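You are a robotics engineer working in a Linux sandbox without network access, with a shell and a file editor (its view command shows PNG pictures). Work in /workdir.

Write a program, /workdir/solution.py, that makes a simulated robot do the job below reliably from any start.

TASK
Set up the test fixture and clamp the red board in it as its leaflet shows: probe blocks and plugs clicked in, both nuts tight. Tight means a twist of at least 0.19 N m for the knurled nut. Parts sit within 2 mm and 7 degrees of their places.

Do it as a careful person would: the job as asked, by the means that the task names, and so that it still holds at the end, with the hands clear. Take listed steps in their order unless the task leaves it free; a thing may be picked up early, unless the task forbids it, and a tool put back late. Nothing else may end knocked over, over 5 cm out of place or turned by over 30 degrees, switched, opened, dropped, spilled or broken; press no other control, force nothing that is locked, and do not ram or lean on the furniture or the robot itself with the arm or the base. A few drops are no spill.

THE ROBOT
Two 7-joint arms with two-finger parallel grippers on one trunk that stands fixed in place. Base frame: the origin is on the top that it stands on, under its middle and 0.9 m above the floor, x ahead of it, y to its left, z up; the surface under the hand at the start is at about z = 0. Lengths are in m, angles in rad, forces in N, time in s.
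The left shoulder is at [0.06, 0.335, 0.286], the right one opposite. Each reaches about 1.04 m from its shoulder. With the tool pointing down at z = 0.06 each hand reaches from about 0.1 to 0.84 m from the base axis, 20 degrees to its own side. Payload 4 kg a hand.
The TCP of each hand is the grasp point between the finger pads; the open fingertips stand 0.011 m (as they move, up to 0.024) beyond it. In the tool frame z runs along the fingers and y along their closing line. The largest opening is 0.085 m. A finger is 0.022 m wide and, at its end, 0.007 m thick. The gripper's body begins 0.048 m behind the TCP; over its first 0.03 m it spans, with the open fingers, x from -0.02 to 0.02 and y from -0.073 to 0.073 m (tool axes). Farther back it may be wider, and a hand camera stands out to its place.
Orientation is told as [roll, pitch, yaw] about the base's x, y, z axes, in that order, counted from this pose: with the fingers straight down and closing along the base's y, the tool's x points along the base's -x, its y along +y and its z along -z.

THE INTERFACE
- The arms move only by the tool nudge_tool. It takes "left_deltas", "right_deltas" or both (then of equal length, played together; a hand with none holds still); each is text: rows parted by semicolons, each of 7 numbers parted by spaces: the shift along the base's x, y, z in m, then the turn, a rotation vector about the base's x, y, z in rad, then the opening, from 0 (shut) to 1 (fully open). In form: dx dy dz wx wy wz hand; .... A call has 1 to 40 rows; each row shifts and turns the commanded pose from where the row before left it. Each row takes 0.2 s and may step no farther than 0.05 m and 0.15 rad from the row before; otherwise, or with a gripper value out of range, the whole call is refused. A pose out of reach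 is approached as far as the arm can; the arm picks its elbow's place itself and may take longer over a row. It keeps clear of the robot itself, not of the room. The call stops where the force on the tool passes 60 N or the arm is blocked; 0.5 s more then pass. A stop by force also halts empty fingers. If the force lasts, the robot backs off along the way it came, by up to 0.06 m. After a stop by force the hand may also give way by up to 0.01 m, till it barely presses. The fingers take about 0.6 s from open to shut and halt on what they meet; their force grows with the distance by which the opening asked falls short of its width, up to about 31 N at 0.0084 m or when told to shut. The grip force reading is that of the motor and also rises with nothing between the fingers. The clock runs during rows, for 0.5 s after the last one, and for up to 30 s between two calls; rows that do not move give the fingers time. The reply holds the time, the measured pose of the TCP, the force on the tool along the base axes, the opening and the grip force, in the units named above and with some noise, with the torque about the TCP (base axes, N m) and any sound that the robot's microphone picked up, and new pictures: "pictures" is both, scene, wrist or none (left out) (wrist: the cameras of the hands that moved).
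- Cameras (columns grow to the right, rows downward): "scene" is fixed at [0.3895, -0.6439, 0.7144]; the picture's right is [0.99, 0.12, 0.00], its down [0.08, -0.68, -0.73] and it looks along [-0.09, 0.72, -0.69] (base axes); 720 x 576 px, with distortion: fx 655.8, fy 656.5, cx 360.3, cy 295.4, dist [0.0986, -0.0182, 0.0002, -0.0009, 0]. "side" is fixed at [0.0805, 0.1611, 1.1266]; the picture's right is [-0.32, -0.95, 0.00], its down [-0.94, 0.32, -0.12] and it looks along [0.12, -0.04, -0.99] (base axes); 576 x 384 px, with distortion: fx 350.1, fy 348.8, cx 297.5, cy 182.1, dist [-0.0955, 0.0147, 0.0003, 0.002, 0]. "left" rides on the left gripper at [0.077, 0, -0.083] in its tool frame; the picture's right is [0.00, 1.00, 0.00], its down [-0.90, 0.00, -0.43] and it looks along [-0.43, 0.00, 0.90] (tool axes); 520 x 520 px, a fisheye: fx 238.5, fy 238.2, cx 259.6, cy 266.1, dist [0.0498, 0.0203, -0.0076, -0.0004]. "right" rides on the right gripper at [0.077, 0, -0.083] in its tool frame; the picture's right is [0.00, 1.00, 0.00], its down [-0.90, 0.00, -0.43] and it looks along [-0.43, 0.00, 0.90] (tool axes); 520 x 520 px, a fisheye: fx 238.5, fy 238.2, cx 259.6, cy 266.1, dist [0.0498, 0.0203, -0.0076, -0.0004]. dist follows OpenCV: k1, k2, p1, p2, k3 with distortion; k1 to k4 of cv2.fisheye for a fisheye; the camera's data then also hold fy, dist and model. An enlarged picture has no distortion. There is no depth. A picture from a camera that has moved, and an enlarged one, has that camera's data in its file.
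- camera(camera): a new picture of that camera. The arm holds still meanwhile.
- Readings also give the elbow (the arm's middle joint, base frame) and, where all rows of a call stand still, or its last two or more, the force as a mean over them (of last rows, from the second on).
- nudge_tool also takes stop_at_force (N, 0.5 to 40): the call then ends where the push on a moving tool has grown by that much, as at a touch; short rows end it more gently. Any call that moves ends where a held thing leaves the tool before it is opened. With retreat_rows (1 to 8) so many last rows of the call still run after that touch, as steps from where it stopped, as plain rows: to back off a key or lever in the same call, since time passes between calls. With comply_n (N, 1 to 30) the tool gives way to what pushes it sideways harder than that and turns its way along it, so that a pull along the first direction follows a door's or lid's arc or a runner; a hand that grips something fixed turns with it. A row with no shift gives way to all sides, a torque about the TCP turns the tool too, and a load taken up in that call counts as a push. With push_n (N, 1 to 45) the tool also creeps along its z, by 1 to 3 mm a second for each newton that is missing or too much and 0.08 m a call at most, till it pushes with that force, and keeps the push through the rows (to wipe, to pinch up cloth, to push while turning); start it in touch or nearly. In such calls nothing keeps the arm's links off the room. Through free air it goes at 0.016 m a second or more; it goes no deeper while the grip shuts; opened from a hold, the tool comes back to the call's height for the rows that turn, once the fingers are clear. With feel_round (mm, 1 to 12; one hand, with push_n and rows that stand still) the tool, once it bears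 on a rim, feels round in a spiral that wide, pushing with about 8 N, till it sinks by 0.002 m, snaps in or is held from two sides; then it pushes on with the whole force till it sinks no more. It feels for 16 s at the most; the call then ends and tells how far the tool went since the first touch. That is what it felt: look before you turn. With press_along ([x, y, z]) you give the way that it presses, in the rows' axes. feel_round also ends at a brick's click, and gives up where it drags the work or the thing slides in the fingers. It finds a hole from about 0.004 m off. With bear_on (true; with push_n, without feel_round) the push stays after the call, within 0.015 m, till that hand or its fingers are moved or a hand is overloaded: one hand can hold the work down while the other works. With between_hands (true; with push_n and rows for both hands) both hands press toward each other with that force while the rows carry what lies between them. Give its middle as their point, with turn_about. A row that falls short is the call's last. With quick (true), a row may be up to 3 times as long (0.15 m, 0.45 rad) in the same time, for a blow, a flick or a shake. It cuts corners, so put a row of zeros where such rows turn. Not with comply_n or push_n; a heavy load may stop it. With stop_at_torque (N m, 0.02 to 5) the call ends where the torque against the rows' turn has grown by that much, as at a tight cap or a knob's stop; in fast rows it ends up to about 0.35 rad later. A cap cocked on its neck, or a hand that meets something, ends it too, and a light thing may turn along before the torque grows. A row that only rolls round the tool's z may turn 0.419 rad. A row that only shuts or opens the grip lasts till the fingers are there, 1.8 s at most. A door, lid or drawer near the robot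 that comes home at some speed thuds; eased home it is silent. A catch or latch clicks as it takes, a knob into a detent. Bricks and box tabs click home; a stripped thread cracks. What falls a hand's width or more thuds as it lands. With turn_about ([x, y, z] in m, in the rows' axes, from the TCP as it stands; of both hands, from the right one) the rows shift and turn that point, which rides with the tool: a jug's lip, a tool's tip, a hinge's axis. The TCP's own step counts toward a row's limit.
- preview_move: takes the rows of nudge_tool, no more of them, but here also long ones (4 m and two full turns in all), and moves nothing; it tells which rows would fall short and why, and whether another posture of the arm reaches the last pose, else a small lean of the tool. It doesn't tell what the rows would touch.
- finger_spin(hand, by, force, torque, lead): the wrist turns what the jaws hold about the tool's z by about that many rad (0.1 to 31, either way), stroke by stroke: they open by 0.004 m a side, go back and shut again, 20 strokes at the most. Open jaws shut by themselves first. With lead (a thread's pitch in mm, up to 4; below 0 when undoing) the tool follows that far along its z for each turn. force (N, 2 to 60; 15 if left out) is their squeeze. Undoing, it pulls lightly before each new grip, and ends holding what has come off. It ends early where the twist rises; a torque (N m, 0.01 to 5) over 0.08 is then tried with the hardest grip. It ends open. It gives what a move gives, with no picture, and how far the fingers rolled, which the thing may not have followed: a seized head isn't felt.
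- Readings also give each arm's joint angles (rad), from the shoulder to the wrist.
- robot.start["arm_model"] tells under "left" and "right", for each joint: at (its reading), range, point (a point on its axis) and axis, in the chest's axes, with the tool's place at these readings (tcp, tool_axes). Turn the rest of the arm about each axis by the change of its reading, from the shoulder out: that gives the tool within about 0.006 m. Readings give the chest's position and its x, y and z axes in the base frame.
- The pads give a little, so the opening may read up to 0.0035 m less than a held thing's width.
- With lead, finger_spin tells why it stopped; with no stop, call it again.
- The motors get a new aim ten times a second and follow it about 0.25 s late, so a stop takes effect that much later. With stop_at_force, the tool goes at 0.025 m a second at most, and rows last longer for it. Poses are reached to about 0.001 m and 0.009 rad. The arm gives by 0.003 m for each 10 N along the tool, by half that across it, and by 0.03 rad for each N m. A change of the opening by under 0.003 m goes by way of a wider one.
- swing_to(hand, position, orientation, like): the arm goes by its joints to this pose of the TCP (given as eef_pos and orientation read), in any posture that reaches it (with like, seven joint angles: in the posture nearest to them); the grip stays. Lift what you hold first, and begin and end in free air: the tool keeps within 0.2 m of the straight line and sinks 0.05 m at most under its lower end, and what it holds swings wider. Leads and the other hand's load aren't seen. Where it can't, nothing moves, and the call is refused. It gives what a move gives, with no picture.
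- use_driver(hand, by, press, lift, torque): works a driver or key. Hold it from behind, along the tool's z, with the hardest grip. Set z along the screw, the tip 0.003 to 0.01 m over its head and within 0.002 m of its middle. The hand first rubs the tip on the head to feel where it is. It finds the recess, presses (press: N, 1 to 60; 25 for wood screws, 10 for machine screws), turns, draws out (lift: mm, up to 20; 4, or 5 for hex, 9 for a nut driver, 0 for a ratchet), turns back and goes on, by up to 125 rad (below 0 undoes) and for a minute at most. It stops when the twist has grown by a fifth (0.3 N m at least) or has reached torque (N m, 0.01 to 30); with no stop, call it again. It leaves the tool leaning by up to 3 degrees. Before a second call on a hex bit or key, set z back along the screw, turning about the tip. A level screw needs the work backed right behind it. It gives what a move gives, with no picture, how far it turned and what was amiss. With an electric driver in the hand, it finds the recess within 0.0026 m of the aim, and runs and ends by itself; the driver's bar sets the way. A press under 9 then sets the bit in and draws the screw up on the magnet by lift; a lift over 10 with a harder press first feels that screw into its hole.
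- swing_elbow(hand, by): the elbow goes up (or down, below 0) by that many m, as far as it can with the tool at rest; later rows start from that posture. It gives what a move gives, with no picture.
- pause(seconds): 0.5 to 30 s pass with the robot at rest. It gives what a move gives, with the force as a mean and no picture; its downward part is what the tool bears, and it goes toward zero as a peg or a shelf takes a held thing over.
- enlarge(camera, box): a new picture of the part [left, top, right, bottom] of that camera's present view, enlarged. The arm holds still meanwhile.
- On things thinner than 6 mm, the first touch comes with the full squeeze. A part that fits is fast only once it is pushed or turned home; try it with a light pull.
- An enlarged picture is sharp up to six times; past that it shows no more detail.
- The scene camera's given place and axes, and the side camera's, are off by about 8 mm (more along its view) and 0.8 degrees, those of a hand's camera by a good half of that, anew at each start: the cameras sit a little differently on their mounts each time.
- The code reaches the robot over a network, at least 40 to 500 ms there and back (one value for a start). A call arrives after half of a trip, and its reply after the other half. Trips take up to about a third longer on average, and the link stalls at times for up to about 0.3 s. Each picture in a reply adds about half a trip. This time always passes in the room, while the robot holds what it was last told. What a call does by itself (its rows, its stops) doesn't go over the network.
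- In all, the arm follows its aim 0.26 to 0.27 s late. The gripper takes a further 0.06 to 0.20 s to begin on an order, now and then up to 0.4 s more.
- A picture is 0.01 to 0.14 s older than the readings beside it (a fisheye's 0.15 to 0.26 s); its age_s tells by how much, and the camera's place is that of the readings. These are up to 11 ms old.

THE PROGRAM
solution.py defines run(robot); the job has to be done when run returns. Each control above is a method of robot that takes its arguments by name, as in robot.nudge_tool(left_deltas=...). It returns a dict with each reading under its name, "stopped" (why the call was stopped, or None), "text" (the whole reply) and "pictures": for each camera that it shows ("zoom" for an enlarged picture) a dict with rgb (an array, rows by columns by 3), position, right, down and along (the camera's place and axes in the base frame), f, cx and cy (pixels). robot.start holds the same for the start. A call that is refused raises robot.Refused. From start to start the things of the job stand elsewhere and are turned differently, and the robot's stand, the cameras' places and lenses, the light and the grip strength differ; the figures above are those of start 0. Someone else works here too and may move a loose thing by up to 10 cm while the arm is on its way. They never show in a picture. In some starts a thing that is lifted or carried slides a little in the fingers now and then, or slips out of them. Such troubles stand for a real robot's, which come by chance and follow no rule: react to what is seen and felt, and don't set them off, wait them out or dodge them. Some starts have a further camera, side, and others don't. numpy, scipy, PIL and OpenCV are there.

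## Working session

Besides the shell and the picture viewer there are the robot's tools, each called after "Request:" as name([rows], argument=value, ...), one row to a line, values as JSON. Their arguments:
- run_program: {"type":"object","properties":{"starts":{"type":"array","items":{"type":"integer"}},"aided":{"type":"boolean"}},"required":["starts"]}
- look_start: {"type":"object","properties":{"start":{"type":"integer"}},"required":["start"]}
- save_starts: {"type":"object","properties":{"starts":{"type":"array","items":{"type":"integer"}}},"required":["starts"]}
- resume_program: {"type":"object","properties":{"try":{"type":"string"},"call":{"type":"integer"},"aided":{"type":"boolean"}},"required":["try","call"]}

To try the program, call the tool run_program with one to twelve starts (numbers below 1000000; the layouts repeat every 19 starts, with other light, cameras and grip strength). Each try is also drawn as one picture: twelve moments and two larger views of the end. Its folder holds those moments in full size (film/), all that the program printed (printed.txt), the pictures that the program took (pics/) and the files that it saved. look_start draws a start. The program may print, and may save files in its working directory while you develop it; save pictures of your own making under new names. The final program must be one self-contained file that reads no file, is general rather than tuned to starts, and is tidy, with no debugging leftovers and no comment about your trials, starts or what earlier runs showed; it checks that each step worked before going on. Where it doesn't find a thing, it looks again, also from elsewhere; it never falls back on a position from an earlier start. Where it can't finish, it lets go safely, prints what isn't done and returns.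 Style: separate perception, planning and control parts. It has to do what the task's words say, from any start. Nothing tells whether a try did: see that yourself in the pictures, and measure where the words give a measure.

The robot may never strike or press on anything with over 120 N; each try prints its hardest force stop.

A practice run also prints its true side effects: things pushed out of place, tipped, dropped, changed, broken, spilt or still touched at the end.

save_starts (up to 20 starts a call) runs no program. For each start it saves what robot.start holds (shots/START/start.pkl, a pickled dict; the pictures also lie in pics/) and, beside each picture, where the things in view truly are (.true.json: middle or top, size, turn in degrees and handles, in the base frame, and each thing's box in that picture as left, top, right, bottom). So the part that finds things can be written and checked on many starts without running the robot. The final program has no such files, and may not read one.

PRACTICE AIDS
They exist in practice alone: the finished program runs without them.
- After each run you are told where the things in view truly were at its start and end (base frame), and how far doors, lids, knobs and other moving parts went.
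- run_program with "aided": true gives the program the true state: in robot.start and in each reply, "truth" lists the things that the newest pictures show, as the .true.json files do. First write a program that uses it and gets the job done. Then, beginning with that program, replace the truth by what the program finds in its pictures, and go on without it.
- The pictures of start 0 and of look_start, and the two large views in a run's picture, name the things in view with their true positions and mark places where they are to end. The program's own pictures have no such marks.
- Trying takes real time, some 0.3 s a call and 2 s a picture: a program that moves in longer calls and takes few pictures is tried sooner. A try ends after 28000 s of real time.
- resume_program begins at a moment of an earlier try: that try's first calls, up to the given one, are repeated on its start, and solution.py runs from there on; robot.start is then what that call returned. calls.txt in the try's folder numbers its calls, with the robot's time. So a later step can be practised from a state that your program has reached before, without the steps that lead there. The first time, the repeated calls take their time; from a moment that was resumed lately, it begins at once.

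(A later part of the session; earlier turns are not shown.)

Request:
run_program(starts=[1,2,3,4,5,7,9,16])

```text
start 1: the program ran to its end; ended at 50 s after 69 calls; force stops 0; side effects: none; picture: runs/014_start1/film.png
truly, at the start (base frame, m): test fixture middle [0.309, 0.199, 0.047], turned -95.0 degrees; locating pin middle [0.144, 0.298, 0.016], turned -96.0 degrees; support post middle [0.136, 0.488, 0.012], turned 79.0 degrees; stop sleeve middle [0.175, 0.254, 0.02], turned -143.0 degrees; locating pin middle [0.442, 0.23, 0.016], turned -118.0 degrees; support post middle [0.194, 0.528, 0.012], turned 176.0 degrees; stop sleeve middle [0.462, 0.19, 0.02], turned 46.0 degrees; sensor board middle [0.265, -0.008, 0.02], turned -90.0 degrees; pressure plate middle [0.511, -0.049, 0.026], turned -179.0 degrees; probe block middle [0.407, 0.554, 0.012], turned 171.0 degrees; probe block middle [0.52, 0.41, 0.012], turned 167.0 degrees; probe block middle [0.13, 0.371, 0.012], turned -148.0 degrees; probe block middle [0.498, 0.48, 0.012], turned 44.0 degrees; knurled nut middle [0.351, 0.354, 0.008], turned 47.0 degrees; knurled nut middle [0.23, 0.347, 0.008], turned 8.0 degrees; coding plug middle [0.125, 0.109, 0.016], turned -148.0 degrees
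truly, at the end (base frame, m): test fixture middle [0.309, 0.199, 0.047], turned -95.0 degrees; locating pin middle [0.144, 0.298, 0.016], turned -96.0 degrees; support post middle [0.136, 0.488, 0.012], turned 79.0 degrees; stop sleeve middle [0.175, 0.254, 0.02], turned -143.0 degrees; locating pin middle [0.442, 0.23, 0.016], turned -118.0 degrees; support post middle [0.194, 0.528, 0.012], turned 176.0 degrees; stop sleeve middle [0.462, 0.19, 0.02], turned 46.0 degrees; sensor board middle [0.265, -0.008, 0.02], turned -90.0 degrees; pressure plate middle [0.511, -0.049, 0.026], turned -179.0 degrees; probe block middle [0.407, 0.554, 0.012], turned 171.0 degrees; probe block middle [0.52, 0.41, 0.012], turned 167.0 degrees; probe block middle [0.13, 0.371, 0.012], turned -148.0 degrees; probe block middle [0.498, 0.48, 0.012], turned 44.0 degrees; knurled nut middle [0.351, 0.354, 0.008], turned 47.0 degrees; knurled nut middle [0.23, 0.347, 0.008], turned 8.0 degrees; coding plug middle [0.125, 0.109, 0.016], turned -148.0 degrees

start 2: the program ran to its end; ended at 62 s after 70 calls; force stops 0; side effects: none; picture: runs/014_start2/film.png
truly, at the start (base frame, m): test fixture middle [0.362, 0.13, 0.047], turned -90.0 degrees; locating pin middle [0.504, 0.161, 0.016], turned 56.0 degrees; support post middle [0.118, 0.378, 0.012], turned -153.0 degrees; stop sleeve middle [0.178, 0.349, 0.02], turned -22.0 degrees; locating pin middle [0.379, 0.486, 0.016], turned 55.0 degrees; support post middle [0.118, 0.228, 0.012], turned -49.0 degrees; stop sleeve middle [0.519, 0.355, 0.02], turned 39.0 degrees; sensor board middle [0.148, 0.034, 0.007], turned 173.0 degrees; pressure plate middle [0.587, -0.19, 0.026], turned -177.0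 degrees; probe block middle [0.505, 0.245, 0.012], turned 163.0 degrees; probe block middle [0.115, 0.178, 0.012], turned -50.0 degrees; probe block middle [0.515, 0.302, 0.012], turned 127.0 degrees; probe block middle [0.158, 0.262, 0.012], turned 90.0 degrees; knurled nut middle [0.449, 0.462, 0.008], turned -169.0 degrees; knurled nut middle [0.169, 0.167, 0.008], turned -41.0 degrees; coding plug middle [0.159, -0.045, 0.016], turned -163.0 degrees
truly, at the end (base frame, m): test fixture middle [0.362, 0.13, 0.047], turned -90.0 degrees; locating pin middle [0.504, 0.161, 0.016], turned 56.0 degrees; support post middle [0.118, 0.378, 0.012], turned -153.0 degrees; stop sleeve middle [0.178, 0.349, 0.02], turned -22.0 degrees; locating pin middle [0.379, 0.486, 0.016], turned 55.0 degrees; support post middle [0.118, 0.228, 0.012], turned -49.0 degrees; stop sleeve middle [0.519, 0.355, 0.02], turned 39.0 degrees; sensor board middle [0.148, 0.034, 0.007], turned 173.0 degrees; pressure plate middle [0.587, -0.19, 0.026], turned -177.0 degrees; probe block middle [0.505, 0.245, 0.012], turned 163.0 degrees; probe block middle [0.115, 0.178, 0.012], turned -50.0 degrees; probe block middle [0.515, 0.302, 0.012], turned 127.0 degrees; probe block middle [0.158, 0.262, 0.012], turned 90.0 degrees; knurled nut middle [0.449, 0.462, 0.008], turned -169.0 degrees; knurled nut middle [0.169, 0.167, 0.008], turned -41.0 degrees; coding plug middle [0.159, -0.045, 0.016], turned -163.0 degrees

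start 3: the program ran to its end; ended at 47 s after 71 calls; force stops 0; side effects: none; picture: runs/014_start3/film.png
truly, at the start (base frame, m): test fixture middle [0.321, 0.224, 0.047], turned 15.0 degrees; locating pin middle [0.474, 0.247, 0.016], turned 139.0 degrees; support post middle [0.141, 0.508, 0.012], turned -160.0 degrees; stop sleeve middle [0.463, 0.568, 0.02], turned 126.0 degrees; locating pin middle [0.498, 0.47, 0.016], turned -170.0 degrees; support post middle [0.478, 0.354, 0.012], turned 180.0 degrees; stop sleeve middle [0.148, 0.262, 0.02], turned 5.0 degrees; sensor board middle [0.26, 0.009, 0.02], turned 108.0 degrees; pressure plate middle [0.504, -0.103, 0.026], turned -176.0 degrees; probe block middle [0.512, 0.54, 0.012], turned 135.0 degrees; probe block middle [0.364, 0.36, 0.012], turned -173.0 degrees; probe block middle [0.347, 0.561, 0.012], turned -128.0 degrees; probe block middle [0.494, 0.301, 0.012], turned 54.0 degrees; knurled nut middle [0.23, 0.477, 0.008], turned 109.0 degrees; knurled nut middle [0.376, 0.5, 0.021], turned -133.0 degrees; coding plug middle [0.092, -0.107, 0.016], turned -103.0 degrees
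truly, at the end (base frame, m): test fixture middle [0.321, 0.224, 0.047], turned 15.0 degrees; locating pin middle [0.474, 0.247, 0.016], turned 139.0 degrees; support post middle [0.141, 0.508, 0.012], turned -160.0 degrees; stop sleeve middle [0.463, 0.568, 0.02], turned 126.0 degrees; locating pin middle [0.498, 0.47, 0.016], turned -170.0 degrees; support post middle [0.478, 0.354, 0.012], turned 180.0 degrees; stop sleeve middle [0.148, 0.262, 0.02], turned 5.0 degrees; sensor board middle [0.26, 0.009, 0.02], turned 108.0 degrees; pressure plate middle [0.504, -0.103, 0.026], turned -176.0 degrees; probe block middle [0.512, 0.54, 0.012], turned 135.0 degrees; probe block middle [0.364, 0.36, 0.012], turned -173.0 degrees; probe block middle [0.347, 0.561, 0.012], turned -128.0 degrees; probe block middle [0.494, 0.301, 0.012], turned 54.0 degrees; knurled nut middle [0.23, 0.477, 0.008], turned 109.0 degrees; knurled nut middle [0.376, 0.5, 0.021], turned -133.0 degrees; coding plug middle [0.092, -0.107, 0.016], turned -103.0 degrees

start 4: the program ran to its end; ended at 42 s after 66 calls; force stops 0; side effects: none; picture: runs/014_start4/film.png
truly, at the start (base frame, m): test fixture middle [0.362, 0.13, 0.047], turned -90.0 degrees; locating pin middle [0.552, 0.444, 0.016], turned 101.0 degrees; support post middle [0.23, 0.191, 0.012], turned -48.0 degrees; stop sleeve middle [0.281, 0.453, 0.02], turned 20.0 degrees; locating pin middle [0.568, 0.331, 0.016], turned 96.0 degrees; support post middle [0.482, 0.08, 0.012], turned 113.0 degrees; stop sleeve middle [0.355, -0.034, 0.02], turned 53.0 degrees; sensor board middle [0.16, -0.015, 0.007], turned -97.0 degrees; pressure plate middle [0.476, -0.12, 0.026], turned 81.0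 degrees; probe block middle [0.187, 0.437, 0.012], turned 90.0 degrees; probe block middle [0.523, 0.343, 0.012], turned 95.0 degrees; probe block middle [0.201, 0.281, 0.012], turned -121.0 degrees; probe block middle [0.092, 0.186, 0.012], turned 87.0 degrees; knurled nut middle [0.447, 0.365, 0.021], turned 60.0 degrees; knurled nut middle [0.188, 0.102, 0.008], turned -32.0 degrees; coding plug middle [0.168, -0.156, 0.016], turned -35.0 degrees
truly, at the end (base frame, m): test fixture middle [0.362, 0.13, 0.047], turned -90.0 degrees; locating pin middle [0.552, 0.444, 0.016], turned 101.0 degrees; support post middle [0.23, 0.191, 0.012], turned -48.0 degrees; stop sleeve middle [0.281, 0.453, 0.02], turned 20.0 degrees; locating pin middle [0.568, 0.331, 0.016], turned 96.0 degrees; support post middle [0.482, 0.08, 0.012], turned 113.0 degrees; stop sleeve middle [0.355, -0.034, 0.02], turned 53.0 degrees; sensor board middle [0.16, -0.015, 0.007], turned -97.0 degrees; pressure plate middle [0.476, -0.12, 0.026], turned 81.0 degrees; probe block middle [0.187, 0.437, 0.012], turned 90.0 degrees; probe block middle [0.523, 0.343, 0.012], turned 95.0 degrees; probe block middle [0.201, 0.281, 0.012], turned -121.0 degrees; probe block middle [0.092, 0.186, 0.012], turned 87.0 degrees; knurled nut middle [0.447, 0.365, 0.021], turned 60.0 degrees; knurled nut middle [0.188, 0.102, 0.008], turned -32.0 degrees; coding plug middle [0.168, -0.156, 0.016], turned -35.0 degrees

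start 5: the program ran to its end; ended at 71 s after 70 calls; force stops 0; side effects: none; picture: runs/014_start5/film.png
truly, at the start (base frame, m): test fixture middle [0.362, 0.23, 0.047], turned -90.0 degrees; locating pin middle [0.241, 0.267, 0.016], turned -58.0 degrees; support post middle [0.533, 0.18, 0.012], turned -172.0 degrees; stop sleeve middle [0.194, 0.301, 0.02], turned -37.0 degrees; locating pin middle [0.237, 0.347, 0.016], turned 103.0 degrees; support post middle [0.192, 0.588, 0.012], turned 79.0 degrees; stop sleeve middle [0.502, 0.222, 0.02], turned -176.0 degrees; sensor board middle [0.281, 0.002, 0.02], turned -95.0 degrees; pressure plate middle [0.455, -0.035, 0.026], turned -58.0 degrees; probe block middle [0.504, 0.322, 0.012], turned -132.0 degrees; probe block middle [0.175, 0.358, 0.012], turned -34.0 degrees; probe block middle [0.174, 0.123, 0.012], turned 137.0 degrees; probe block middle [0.546, 0.52, 0.012], turned 105.0 degrees; knurled nut middle [0.286, 0.569, 0.008], turned -169.0 degrees; knurled nut middle [0.247, 0.221, 0.008], turned -159.0 degrees; coding plug middle [0.07, 0.133, 0.016], turned -93.0 degrees
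truly, at the end (base frame, m): test fixture middle [0.362, 0.23, 0.047], turned -90.0 degrees; locating pin middle [0.241, 0.267, 0.016], turned -58.0 degrees; support post middle [0.533, 0.18, 0.012], turned -172.0 degrees; stop sleeve middle [0.194, 0.301, 0.02], turned -37.0 degrees; locating pin middle [0.237, 0.347, 0.016], turned 103.0 degrees; support post middle [0.192, 0.588, 0.012], turned 79.0 degrees; stop sleeve middle [0.502, 0.222, 0.02], turned -176.0 degrees; sensor board middle [0.281, 0.002, 0.02], turned -95.0 degrees; pressure plate middle [0.455, -0.035, 0.026], turned -58.0 degrees; probe block middle [0.504, 0.322, 0.012], turned -132.0 degrees; probe block middle [0.175, 0.358, 0.012], turned -34.0 degrees; probe block middle [0.174, 0.123, 0.012], turned 137.0 degrees; probe block middle [0.546, 0.52, 0.012], turned 105.0 degrees; knurled nut middle [0.286, 0.569, 0.008], turned -169.0 degrees; knurled nut middle [0.247, 0.221, 0.008], turned -159.0 degrees; coding plug middle [0.07, 0.133, 0.016], turned -93.0 degrees

start 7: the program ran to its end; ended at 71 s after 67 calls; force stops 0; side effects: none; picture: runs/014_start7/film.png
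truly, at the start (base frame, m): test fixture middle [0.312, 0.08, 0.047], turned -90.0 degrees; locating pin middle [0.431, 0.125, 0.016], turned 160.0 degrees; support post middle [0.462, 0.247, 0.012], turned 63.0 degrees; stop sleeve middle [0.455, 0.337, 0.02], turned -77.0 degrees; locating pin middle [-0.002, 0.195, 0.016], turned 131.0 degrees; support post middle [0.432, -0.058, 0.012], turned -138.0 degrees; stop sleeve middle [0.095, -0.073, 0.02], turned 103.0 degrees; sensor board middle [0.134, 0.153, 0.007], turned 99.0 degrees; pressure plate middle [0.43, -0.251, 0.026], turned 4.0 degrees; probe block middle [0.45, 0.389, 0.012], turned 76.0 degrees; probe block middle [0.43, 0.204, 0.012], turned -46.0 degrees; probe block middle [0.396, 0.414, 0.012], turned -168.0 degrees; probe block middle [0.17, 0.285, 0.012], turned 104.0 degrees; knurled nut middle [0.146, 0.371, 0.008], turned -100.0 degrees; knurled nut middle [0.122, 0.276, 0.008], turned -80.0 degrees; coding plug middle [0.405, -0.104, 0.016], turned 97.0 degrees
truly, at the end (base frame, m): test fixture middle [0.312, 0.08, 0.047], turned -90.0 degrees; locating pin middle [0.431, 0.125, 0.016], turned 160.0 degrees; support post middle [0.462, 0.247, 0.012], turned 63.0 degrees; stop sleeve middle [0.455, 0.337, 0.02], turned -77.0 degrees; locating pin middle [-0.002, 0.195, 0.016], turned 131.0 degrees; support post middle [0.432, -0.058, 0.012], turned -138.0 degrees; stop sleeve middle [0.095, -0.073, 0.02], turned 103.0 degrees; sensor board middle [0.134, 0.153, 0.007], turned 99.0 degrees; pressure plate middle [0.43, -0.251, 0.026], turned 4.0 degrees; probe block middle [0.45, 0.389, 0.012], turned 76.0 degrees; probe block middle [0.43, 0.204, 0.012], turned -46.0 degrees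; probe block middle [0.396, 0.414, 0.012], turned -168.0 degrees; probe block middle [0.17, 0.285, 0.012], turned 104.0 degrees; knurled nut middle [0.146, 0.371, 0.008], turned -100.0 degrees; knurled nut middle [0.122, 0.276, 0.008], turned -80.0 degrees; coding plug middle [0.405, -0.104, 0.016], turned 97.0 degrees

start 9: the program ran to its end; ended at 70 s after 70 calls; force stops 0; side effects: none; picture: runs/014_start9/film.png
truly, at the start (base frame, m): test fixture middle [0.362, 0.13, 0.047], turned -90.0 degrees; locating pin middle [0.176, 0.197, 0.016], turned -36.0 degrees; support post middle [0.133, 0.244, 0.012], turned -60.0 degrees; stop sleeve middle [0.232, 0.123, 0.02], turned 145.0 degrees; locating pin middle [0.26, 0.473, 0.016], turned -123.0 degrees; support post middle [0.406, 0.254, 0.006], turned 2.0 degrees; stop sleeve middle [0.483, 0.208, 0.02], turned 7.0 degrees; sensor board middle [0.229, -0.068, 0.016], turned 15.0 degrees; pressure plate middle [0.426, -0.165, 0.026], turned -97.0 degrees; probe block middle [0.157, 0.336, 0.012], turned 14.0 degrees; probe block middle [0.184, 0.41, 0.012], turned 147.0 degrees; probe block middle [0.485, 0.041, 0.012], turned -108.0 degrees; probe block middle [0.495, 0.372, 0.012], turned 48.0 degrees; knurled nut middle [0.174, 0.141, 0.008], turned -95.0 degrees; knurled nut middle [0.234, 0.269, 0.008], turned 160.0 degrees; coding plug middle [0.268, -0.275, 0.016], turned 157.0 degrees
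truly, at the end (base frame, m): test fixture middle [0.362, 0.13, 0.047], turned -90.0 degrees; locating pin middle [0.176, 0.197, 0.016], turned -36.0 degrees; support post middle [0.133, 0.244, 0.012], turned -60.0 degrees; stop sleeve middle [0.232, 0.123, 0.02], turned 145.0 degrees; locating pin middle [0.26, 0.473, 0.016], turned -123.0 degrees; support post middle [0.406, 0.254, 0.006], turned 2.0 degrees; stop sleeve middle [0.483, 0.208, 0.02], turned 7.0 degrees; sensor board middle [0.229, -0.068, 0.016], turned 15.0 degrees; pressure plate middle [0.426, -0.165, 0.026], turned -97.0 degrees; probe block middle [0.157, 0.336, 0.012], turned 14.0 degrees; probe block middle [0.184, 0.41, 0.012], turned 147.0 degrees; probe block middle [0.485, 0.041, 0.012], turned -108.0 degrees; probe block middle [0.495, 0.372, 0.012], turned 48.0 degrees; knurled nut middle [0.174, 0.141, 0.008], turned -95.0 degrees; knurled nut middle [0.234, 0.269, 0.008], turned 160.0 degrees; coding plug middle [0.268, -0.275, 0.016], turned 157.0 degrees

start 16: the program ran to its end; ended at 43 s after 68 calls; force stops 0; side effects: none; picture: runs/014_start16/film.png
truly, at the start (base frame, m): test fixture middle [0.29, 0.192, 0.047], turned 92.0 degrees; locating pin middle [0.451, 0.263, 0.016], turned 33.0 degrees; support post middle [0.297, 0.335, 0.012], turned -74.0 degrees; stop sleeve middle [0.219, 0.367, 0.02], turned 95.0 degrees; locating pin middle [0.54, 0.511, 0.016], turned 129.0 degrees; support post middle [0.401, 0.345, 0.012], turned 104.0 degrees; stop sleeve middle [0.371, 0.58, 0.02], turned 123.0 degrees; sensor board middle [0.15, -0.128, 0.02], turned 89.0 degrees; pressure plate middle [0.497, -0.077, 0.026], turned -15.0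 degrees; probe block middle [0.428, 0.307, 0.012], turned 139.0 degrees; probe block middle [0.133, 0.445, 0.012], turned 172.0 degrees; probe block middle [0.445, 0.142, 0.012], turned 34.0 degrees; probe block middle [0.585, 0.511, 0.012], turned 38.0 degrees; knurled nut middle [0.202, 0.428, 0.008], turned 4.0 degrees; knurled nut middle [0.359, 0.396, 0.021], turned 134.0 degrees; coding plug middle [0.466, 0.094, 0.016], turned 96.0 degrees
truly, at the end (base frame, m): test fixture middle [0.29, 0.192, 0.047], turned 92.0 degrees; locating pin middle [0.451, 0.263, 0.016], turned 33.0 degrees; support post middle [0.297, 0.335, 0.012], turned -74.0 degrees; stop sleeve middle [0.219, 0.367, 0.02], turned 95.0 degrees; locating pin middle [0.54, 0.511, 0.016], turned 129.0 degrees; support post middle [0.401, 0.345, 0.012], turned 104.0 degrees; stop sleeve middle [0.371, 0.58, 0.02], turned 123.0 degrees; sensor board middle [0.15, -0.128, 0.02], turned 89.0 degrees; pressure plate middle [0.497, -0.077, 0.026], turned -15.0 degrees; probe block middle [0.428, 0.307, 0.012], turned 139.0 degrees; probe block middle [0.133, 0.445, 0.012], turned 172.0 degrees; probe block middle [0.445, 0.142, 0.012], turned 34.0 degrees; probe block middle [0.585, 0.511, 0.012], turned 38.0 degrees; knurled nut middle [0.202, 0.428, 0.008], turned 4.0 degrees; knurled nut middle [0.359, 0.396, 0.021], turned 134.0 degrees; coding plug middle [0.466, 0.094, 0.016], turned 96.0 degrees
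```

Request:
run_program(starts=[11,12,13,14,15,17,18])

```text
start 11: the program ran to its end; ended at 40 s after 61 calls; force stops 0; side effects: none; picture: runs/015_start11/film.png
truly, at the start (base frame, m): test fixture middle [0.312, 0.08, 0.047], turned -90.0 degrees; locating pin middle [0.187, 0.104, 0.016], turned 148.0 degrees; support post middle [0.094, 0.091, 0.012], turned 10.0 degrees; stop sleeve middle [0.446, 0.186, 0.02], turned -167.0 degrees; locating pin middle [0.172, 0.201, 0.016], turned 51.0 degrees; support post middle [0.213, 0.218, 0.012], turned -146.0 degrees; stop sleeve middle [0.286, 0.226, 0.02], turned 174.0 degrees; sensor board middle [0.215, -0.158, 0.02], turned -90.0 degrees; pressure plate middle [0.478, -0.211, 0.026], turned -28.0 degrees; probe block middle [0.521, 0.374, 0.012], turned -150.0 degrees; probe block middle [0.464, 0.271, 0.012], turned 145.0 degrees; probe block middle [0.136, 0.286, 0.012], turned 173.0 degrees; probe block middle [0.187, 0.146, 0.012], turned 55.0 degrees; knurled nut middle [0.442, 0.119, 0.008], turned 63.0 degrees; knurled nut middle [0.129, 0.164, 0.008], turned 42.0 degrees; coding plug middle [0.098, -0.156, 0.016], turned 51.0 degrees
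truly, at the end (base frame, m): test fixture middle [0.312, 0.08, 0.047], turned -90.0 degrees; locating pin middle [0.187, 0.104, 0.016], turned 148.0 degrees; support post middle [0.094, 0.091, 0.012], turned 10.0 degrees; stop sleeve middle [0.446, 0.186, 0.02], turned -167.0 degrees; locating pin middle [0.172, 0.201, 0.016], turned 51.0 degrees; support post middle [0.213, 0.218, 0.012], turned -146.0 degrees; stop sleeve middle [0.286, 0.226, 0.02], turned 174.0 degrees; sensor board middle [0.215, -0.158, 0.02], turned -90.0 degrees; pressure plate middle [0.478, -0.211, 0.026], turned -28.0 degrees; probe block middle [0.521, 0.374, 0.012], turned -150.0 degrees; probe block middle [0.464, 0.271, 0.012], turned 145.0 degrees; probe block middle [0.136, 0.286, 0.012], turned 173.0 degrees; probe block middle [0.187, 0.146, 0.012], turned 55.0 degrees; knurled nut middle [0.442, 0.119, 0.008], turned 63.0 degrees; knurled nut middle [0.129, 0.164, 0.008], turned 42.0 degrees; coding plug middle [0.098, -0.156, 0.016], turned 51.0 degrees

start 12: the program ran to its end; ended at 52 s after 71 calls; force stops 0; side effects: none; picture: runs/015_start12/film.png
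truly, at the start (base frame, m): test fixture middle [0.362, 0.13, 0.047], turned -90.0 degrees; locating pin middle [0.539, 0.138, 0.016], turned -147.0 degrees; support post middle [0.543, 0.197, 0.012], turned 1.0 degrees; stop sleeve middle [0.219, 0.238, 0.02], turned 22.0 degrees; locating pin middle [0.183, 0.301, 0.016], turned -24.0 degrees; support post middle [0.537, 0.234, 0.012], turned -155.0 degrees; stop sleeve middle [0.493, 0.119, 0.02], turned 146.0 degrees; sensor board middle [0.211, -0.098, 0.02], turned 104.0 degrees; pressure plate middle [0.441, -0.141, 0.026], turned 102.0 degrees; probe block middle [0.17, 0.256, 0.012], turned 178.0 degrees; probe block middle [0.499, 0.28, 0.012], turned -57.0 degrees; probe block middle [0.229, 0.097, 0.012], turned -154.0 degrees; probe block middle [0.187, 0.166, 0.012], turned -24.0 degrees; knurled nut middle [0.266, 0.332, 0.021], turned -58.0 degrees; knurled nut middle [0.387, 0.426, 0.021], turned 20.0 degrees; coding plug middle [0.219, 0.008, 0.016], turned 18.0 degrees
truly, at the end (base frame, m): test fixture middle [0.362, 0.13, 0.047], turned -90.0 degrees; locating pin middle [0.539, 0.138, 0.016], turned -147.0 degrees; support post middle [0.543, 0.197, 0.012], turned 1.0 degrees; stop sleeve middle [0.219, 0.238, 0.02], turned 22.0 degrees; locating pin middle [0.183, 0.301, 0.016], turned -24.0 degrees; support post middle [0.537, 0.234, 0.012], turned -155.0 degrees; stop sleeve middle [0.493, 0.119, 0.02], turned 146.0 degrees; sensor board middle [0.211, -0.098, 0.02], turned 104.0 degrees; pressure plate middle [0.441, -0.141, 0.026], turned 102.0 degrees; probe block middle [0.17, 0.256, 0.012], turned 178.0 degrees; probe block middle [0.499, 0.28, 0.012], turned -57.0 degrees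; probe block middle [0.229, 0.097, 0.012], turned -154.0 degrees; probe block middle [0.187, 0.166, 0.012], turned -24.0 degrees; knurled nut middle [0.266, 0.332, 0.021], turned -58.0 degrees; knurled nut middle [0.387, 0.426, 0.021], turned 20.0 degrees; coding plug middle [0.219, 0.008, 0.016], turned 18.0 degrees

start 13: the program ran to its end; ended at 47 s after 67 calls; force stops 0; side effects: none; picture: runs/015_start13/film.png
truly, at the start (base frame, m): test fixture middle [0.362, 0.23, 0.047], turned -90.0 degrees; locating pin middle [0.479, 0.306, 0.016], turned -70.0 degrees; support post middle [0.146, 0.326, 0.012], turned 98.0 degrees; stop sleeve middle [0.513, 0.374, 0.02], turned 92.0 degrees; locating pin middle [0.128, 0.241, 0.016], turned -101.0 degrees; support post middle [0.25, 0.301, 0.012], turned -90.0 degrees; stop sleeve middle [0.21, 0.258, 0.02], turned 133.0 degrees; sensor board middle [0.146, 0.101, 0.007], turned 12.0 degrees; pressure plate middle [0.449, -0.039, 0.026], turned -90.0 degrees; probe block middle [0.497, 0.5, 0.012], turned 174.0 degrees; probe block middle [0.516, 0.544, 0.012], turned -71.0 degrees; probe block middle [0.227, 0.212, 0.012], turned 83.0 degrees; probe block middle [0.267, 0.561, 0.012], turned -132.0 degrees; knurled nut middle [0.172, 0.517, 0.008], turned -63.0 degrees; knurled nut middle [0.208, 0.415, 0.008], turned -30.0 degrees; coding plug middle [0.121, -0.169, 0.016], turned -91.0 degrees
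truly, at the end (base frame, m): test fixture middle [0.362, 0.23, 0.047], turned -90.0 degrees; locating pin middle [0.479, 0.306, 0.016], turned -70.0 degrees; support post middle [0.146, 0.326, 0.012], turned 98.0 degrees; stop sleeve middle [0.513, 0.374, 0.02], turned 92.0 degrees; locating pin middle [0.128, 0.241, 0.016], turned -101.0 degrees; support post middle [0.25, 0.301, 0.012], turned -90.0 degrees; stop sleeve middle [0.21, 0.258, 0.02], turned 133.0 degrees; sensor board middle [0.146, 0.101, 0.007], turned 12.0 degrees; pressure plate middle [0.449, -0.039, 0.026], turned -90.0 degrees; probe block middle [0.497, 0.5, 0.012], turned 174.0 degrees; probe block middle [0.516, 0.544, 0.012], turned -71.0 degrees; probe block middle [0.227, 0.212, 0.012], turned 83.0 degrees; probe block middle [0.267, 0.561, 0.012], turned -132.0 degrees; knurled nut middle [0.172, 0.517, 0.008], turned -63.0 degrees; knurled nut middle [0.208, 0.415, 0.008], turned -30.0 degrees; coding plug middle [0.121, -0.169, 0.016], turned -91.0 degrees

start 14: the program ran to its end; ended at 39 s after 70 calls; force stops 0; side effects: none; picture: runs/015_start14/film.png
truly, at the start (base frame, m): test fixture middle [0.362, 0.23, 0.047], turned -90.0 degrees; locating pin middle [0.248, 0.085, 0.016], turned -67.0 degrees; support post middle [0.117, 0.469, 0.012], turned -127.0 degrees; stop sleeve middle [0.187, 0.327, 0.02], turned 18.0 degrees; locating pin middle [0.149, 0.391, 0.016], turned -49.0 degrees; support post middle [0.528, 0.401, 0.012], turned 11.0 degrees; stop sleeve middle [0.338, 0.571, 0.02], turned 172.0 degrees; sensor board middle [0.356, 0.024, 0.02], turned -96.0 degrees; pressure plate middle [0.488, -0.067, 0.026], turned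 97.0 degrees; probe block middle [0.527, 0.477, 0.012], turned 106.0 degrees; probe block middle [0.191, 0.401, 0.012], turned 139.0 degrees; probe block middle [0.227, 0.257, 0.012], turned 17.0 degrees; probe block middle [0.156, 0.247, 0.012], turned 163.0 degrees; knurled nut middle [0.216, 0.482, 0.008], turned 95.0 degrees; knurled nut middle [0.49, 0.537, 0.008], turned 127.0 degrees; coding plug middle [0.213, 0.008, 0.016], turned -123.0 degrees
truly, at the end (base frame, m): test fixture middle [0.362, 0.23, 0.047], turned -90.0 degrees; locating pin middle [0.248, 0.085, 0.016], turned -67.0 degrees; support post middle [0.117, 0.469, 0.012], turned -127.0 degrees; stop sleeve middle [0.187, 0.327, 0.02], turned 18.0 degrees; locating pin middle [0.149, 0.391, 0.016], turned -49.0 degrees; support post middle [0.528, 0.401, 0.012], turned 11.0 degrees; stop sleeve middle [0.338, 0.571, 0.02], turned 172.0 degrees; sensor board middle [0.356, 0.024, 0.02], turned -96.0 degrees; pressure plate middle [0.488, -0.067, 0.026], turned 97.0 degrees; probe block middle [0.527, 0.477, 0.012], turned 106.0 degrees; probe block middle [0.191, 0.401, 0.012], turned 139.0 degrees; probe block middle [0.227, 0.257, 0.012], turned 17.0 degrees; probe block middle [0.156, 0.247, 0.012], turned 163.0 degrees; knurled nut middle [0.216, 0.482, 0.008], turned 95.0 degrees; knurled nut middle [0.49, 0.537, 0.008], turned 127.0 degrees; coding plug middle [0.213, 0.008, 0.016], turned -123.0 degrees

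start 15: the program ran to its end; ended at 59 s after 70 calls; force stops 0; side effects: none; picture: runs/015_start15/film.png
truly, at the start (base frame, m): test fixture middle [0.362, 0.13, 0.047], turned -90.0 degrees; locating pin middle [0.19, 0.266, 0.016], turned -93.0 degrees; support post middle [0.483, 0.21, 0.012], turned 151.0 degrees; stop sleeve middle [0.491, 0.089, 0.02], turned 24.0 degrees; locating pin middle [0.515, 0.333, 0.016], turned -23.0 degrees; support post middle [0.139, 0.14, 0.012], turned -172.0 degrees; stop sleeve middle [0.472, 0.465, 0.02], turned -163.0 degrees; sensor board middle [0.184, 0.019, 0.007], turned -14.0 degrees; pressure plate middle [0.433, -0.114, 0.026], turned 103.0 degrees; probe block middle [0.12, 0.232, 0.012], turned 89.0 degrees; probe block middle [0.212, 0.183, 0.012], turned -21.0 degrees; probe block middle [0.214, 0.11, 0.012], turned -118.0 degrees; probe block middle [0.35, 0.457, 0.012], turned -135.0 degrees; knurled nut middle [0.175, 0.381, 0.008], turned -51.0 degrees; knurled nut middle [0.263, 0.417, 0.021], turned -138.0 degrees; coding plug middle [0.069, -0.069, 0.016], turned -171.0 degrees
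truly, at the end (base frame, m): test fixture middle [0.362, 0.13, 0.047], turned -90.0 degrees; locating pin middle [0.19, 0.266, 0.016], turned -93.0 degrees; support post middle [0.483, 0.21, 0.012], turned 151.0 degrees; stop sleeve middle [0.491, 0.089, 0.02], turned 24.0 degrees; locating pin middle [0.515, 0.333, 0.016], turned -23.0 degrees; support post middle [0.139, 0.14, 0.012], turned -172.0 degrees; stop sleeve middle [0.472, 0.465, 0.02], turned -163.0 degrees; sensor board middle [0.184, 0.019, 0.007], turned -14.0 degrees; pressure plate middle [0.433, -0.114, 0.026], turned 103.0 degrees; probe block middle [0.12, 0.232, 0.012], turned 89.0 degrees; probe block middle [0.212, 0.183, 0.012], turned -21.0 degrees; probe block middle [0.214, 0.11, 0.012], turned -118.0 degrees; probe block middle [0.35, 0.457, 0.012], turned -135.0 degrees; knurled nut middle [0.175, 0.381, 0.008], turned -51.0 degrees; knurled nut middle [0.263, 0.417, 0.021], turned -138.0 degrees; coding plug middle [0.069, -0.069, 0.016], turned -171.0 degrees

start 17: the program ran to its end; ended at 48 s after 67 calls; force stops 0; side effects: none; picture: runs/015_start17/film.png
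truly, at the start (base frame, m): test fixture middle [0.362, 0.23, 0.047], turned -90.0 degrees; locating pin middle [0.16, 0.452, 0.016], turned 85.0 degrees; support post middle [0.251, 0.273, 0.012], turned -157.0 degrees; stop sleeve middle [0.135, 0.328, 0.02], turned -80.0 degrees; locating pin middle [0.486, 0.332, 0.016], turned -168.0 degrees; support post middle [0.482, 0.07, 0.012], turned 172.0 degrees; stop sleeve middle [0.2, 0.367, 0.02], turned -20.0 degrees; sensor board middle [0.206, -0.081, 0.019], turned -88.0 degrees; pressure plate middle [0.481, -0.038, 0.026], turned -160.0 degrees; probe block middle [0.218, 0.434, 0.012], turned -67.0 degrees; probe block middle [0.214, 0.263, 0.012], turned -114.0 degrees; probe block middle [0.123, 0.568, 0.012], turned -32.0 degrees; probe block middle [0.502, 0.286, 0.012], turned -62.0 degrees; knurled nut middle [0.459, 0.568, 0.008], turned 152.0 degrees; knurled nut middle [0.297, 0.579, 0.008], turned -151.0 degrees; coding plug middle [0.227, 0.169, 0.016], turned -171.0 degrees
truly, at the end (base frame, m): test fixture middle [0.362, 0.23, 0.047], turned -90.0 degrees; locating pin middle [0.16, 0.452, 0.016], turned 85.0 degrees; support post middle [0.251, 0.273, 0.012], turned -157.0 degrees; stop sleeve middle [0.135, 0.328, 0.02], turned -80.0 degrees; locating pin middle [0.486, 0.332, 0.016], turned -168.0 degrees; support post middle [0.482, 0.07, 0.012], turned 172.0 degrees; stop sleeve middle [0.2, 0.367, 0.02], turned -20.0 degrees; sensor board middle [0.206, -0.081, 0.019], turned -88.0 degrees; pressure plate middle [0.481, -0.038, 0.026], turned -160.0 degrees; probe block middle [0.218, 0.434, 0.012], turned -67.0 degrees; probe block middle [0.214, 0.263, 0.012], turned -114.0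 degrees; probe block middle [0.123, 0.568, 0.012], turned -32.0 degrees; probe block middle [0.502, 0.286, 0.012], turned -62.0 degrees; knurled nut middle [0.459, 0.568, 0.008], turned 152.0 degrees; knurled nut middle [0.297, 0.579, 0.008], turned -151.0 degrees; coding plug middle [0.227, 0.169, 0.016], turned -171.0 degrees

start 18: the program ran to its end; ended at 45 s after 55 calls; force stops 0; side effects: none; picture: runs/015_start18/film.png
truly, at the start (base frame, m): test fixture middle [0.262, 0.43, 0.047], turned -90.0 degrees; locating pin middle [0.352, 0.782, 0.016], turned 98.0 degrees; support post middle [0.154, 0.772, 0.012], turned 72.0 degrees; stop sleeve middle [0.099, 0.749, 0.02], turned 158.0 degrees; locating pin middle [0.221, 0.767, 0.016], turned -57.0 degrees; support post middle [0.252, 0.261, 0.012], turned 53.0 degrees; stop sleeve middle [0.037, 0.645, 0.02], turned -61.0 degrees; sensor board middle [0.068, 0.477, 0.007], turned 173.0 degrees; pressure plate middle [0.323, 0.111, 0.026], turned -84.0 degrees; probe block middle [0.047, 0.706, 0.012], turned -113.0 degrees; probe block middle [0.375, 0.437, 0.012], turned 109.0 degrees; probe block middle [0.089, 0.682, 0.012], turned 95.0 degrees; probe block middle [0.118, 0.613, 0.012], turned 110.0 degrees; knurled nut middle [0.304, 0.682, 0.021], turned -177.0 degrees; knurled nut middle [0.275, 0.783, 0.008], turned 160.0 degrees; coding plug middle [0.231, 0.017, 0.016], turned 89.0 degrees
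truly, at the end (base frame, m): test fixture middle [0.262, 0.43, 0.047], turned -90.0 degrees; locating pin middle [0.352, 0.782, 0.016], turned 98.0 degrees; support post middle [0.154, 0.772, 0.012], turned 72.0 degrees; stop sleeve middle [0.099, 0.749, 0.02], turned 158.0 degrees; locating pin middle [0.221, 0.767, 0.016], turned -57.0 degrees; support post middle [0.252, 0.261, 0.012], turned 53.0 degrees; stop sleeve middle [0.037, 0.645, 0.02], turned -61.0 degrees; sensor board middle [0.068, 0.477, 0.007], turned 173.0 degrees; pressure plate middle [0.323, 0.111, 0.026], turned -84.0 degrees; probe block middle [0.047, 0.706, 0.012], turned -113.0 degrees; probe block middle [0.375, 0.437, 0.012], turned 109.0 degrees; probe block middle [0.089, 0.682, 0.012], turned 95.0 degrees; probe block middle [0.118, 0.613, 0.012], turned 110.0 degrees; knurled nut middle [0.304, 0.682, 0.021], turned -177.0 degrees; knurled nut middle [0.275, 0.783, 0.008], turned 160.0 degrees; coding plug middle [0.231, 0.017, 0.016], turned 89.0 degrees
```

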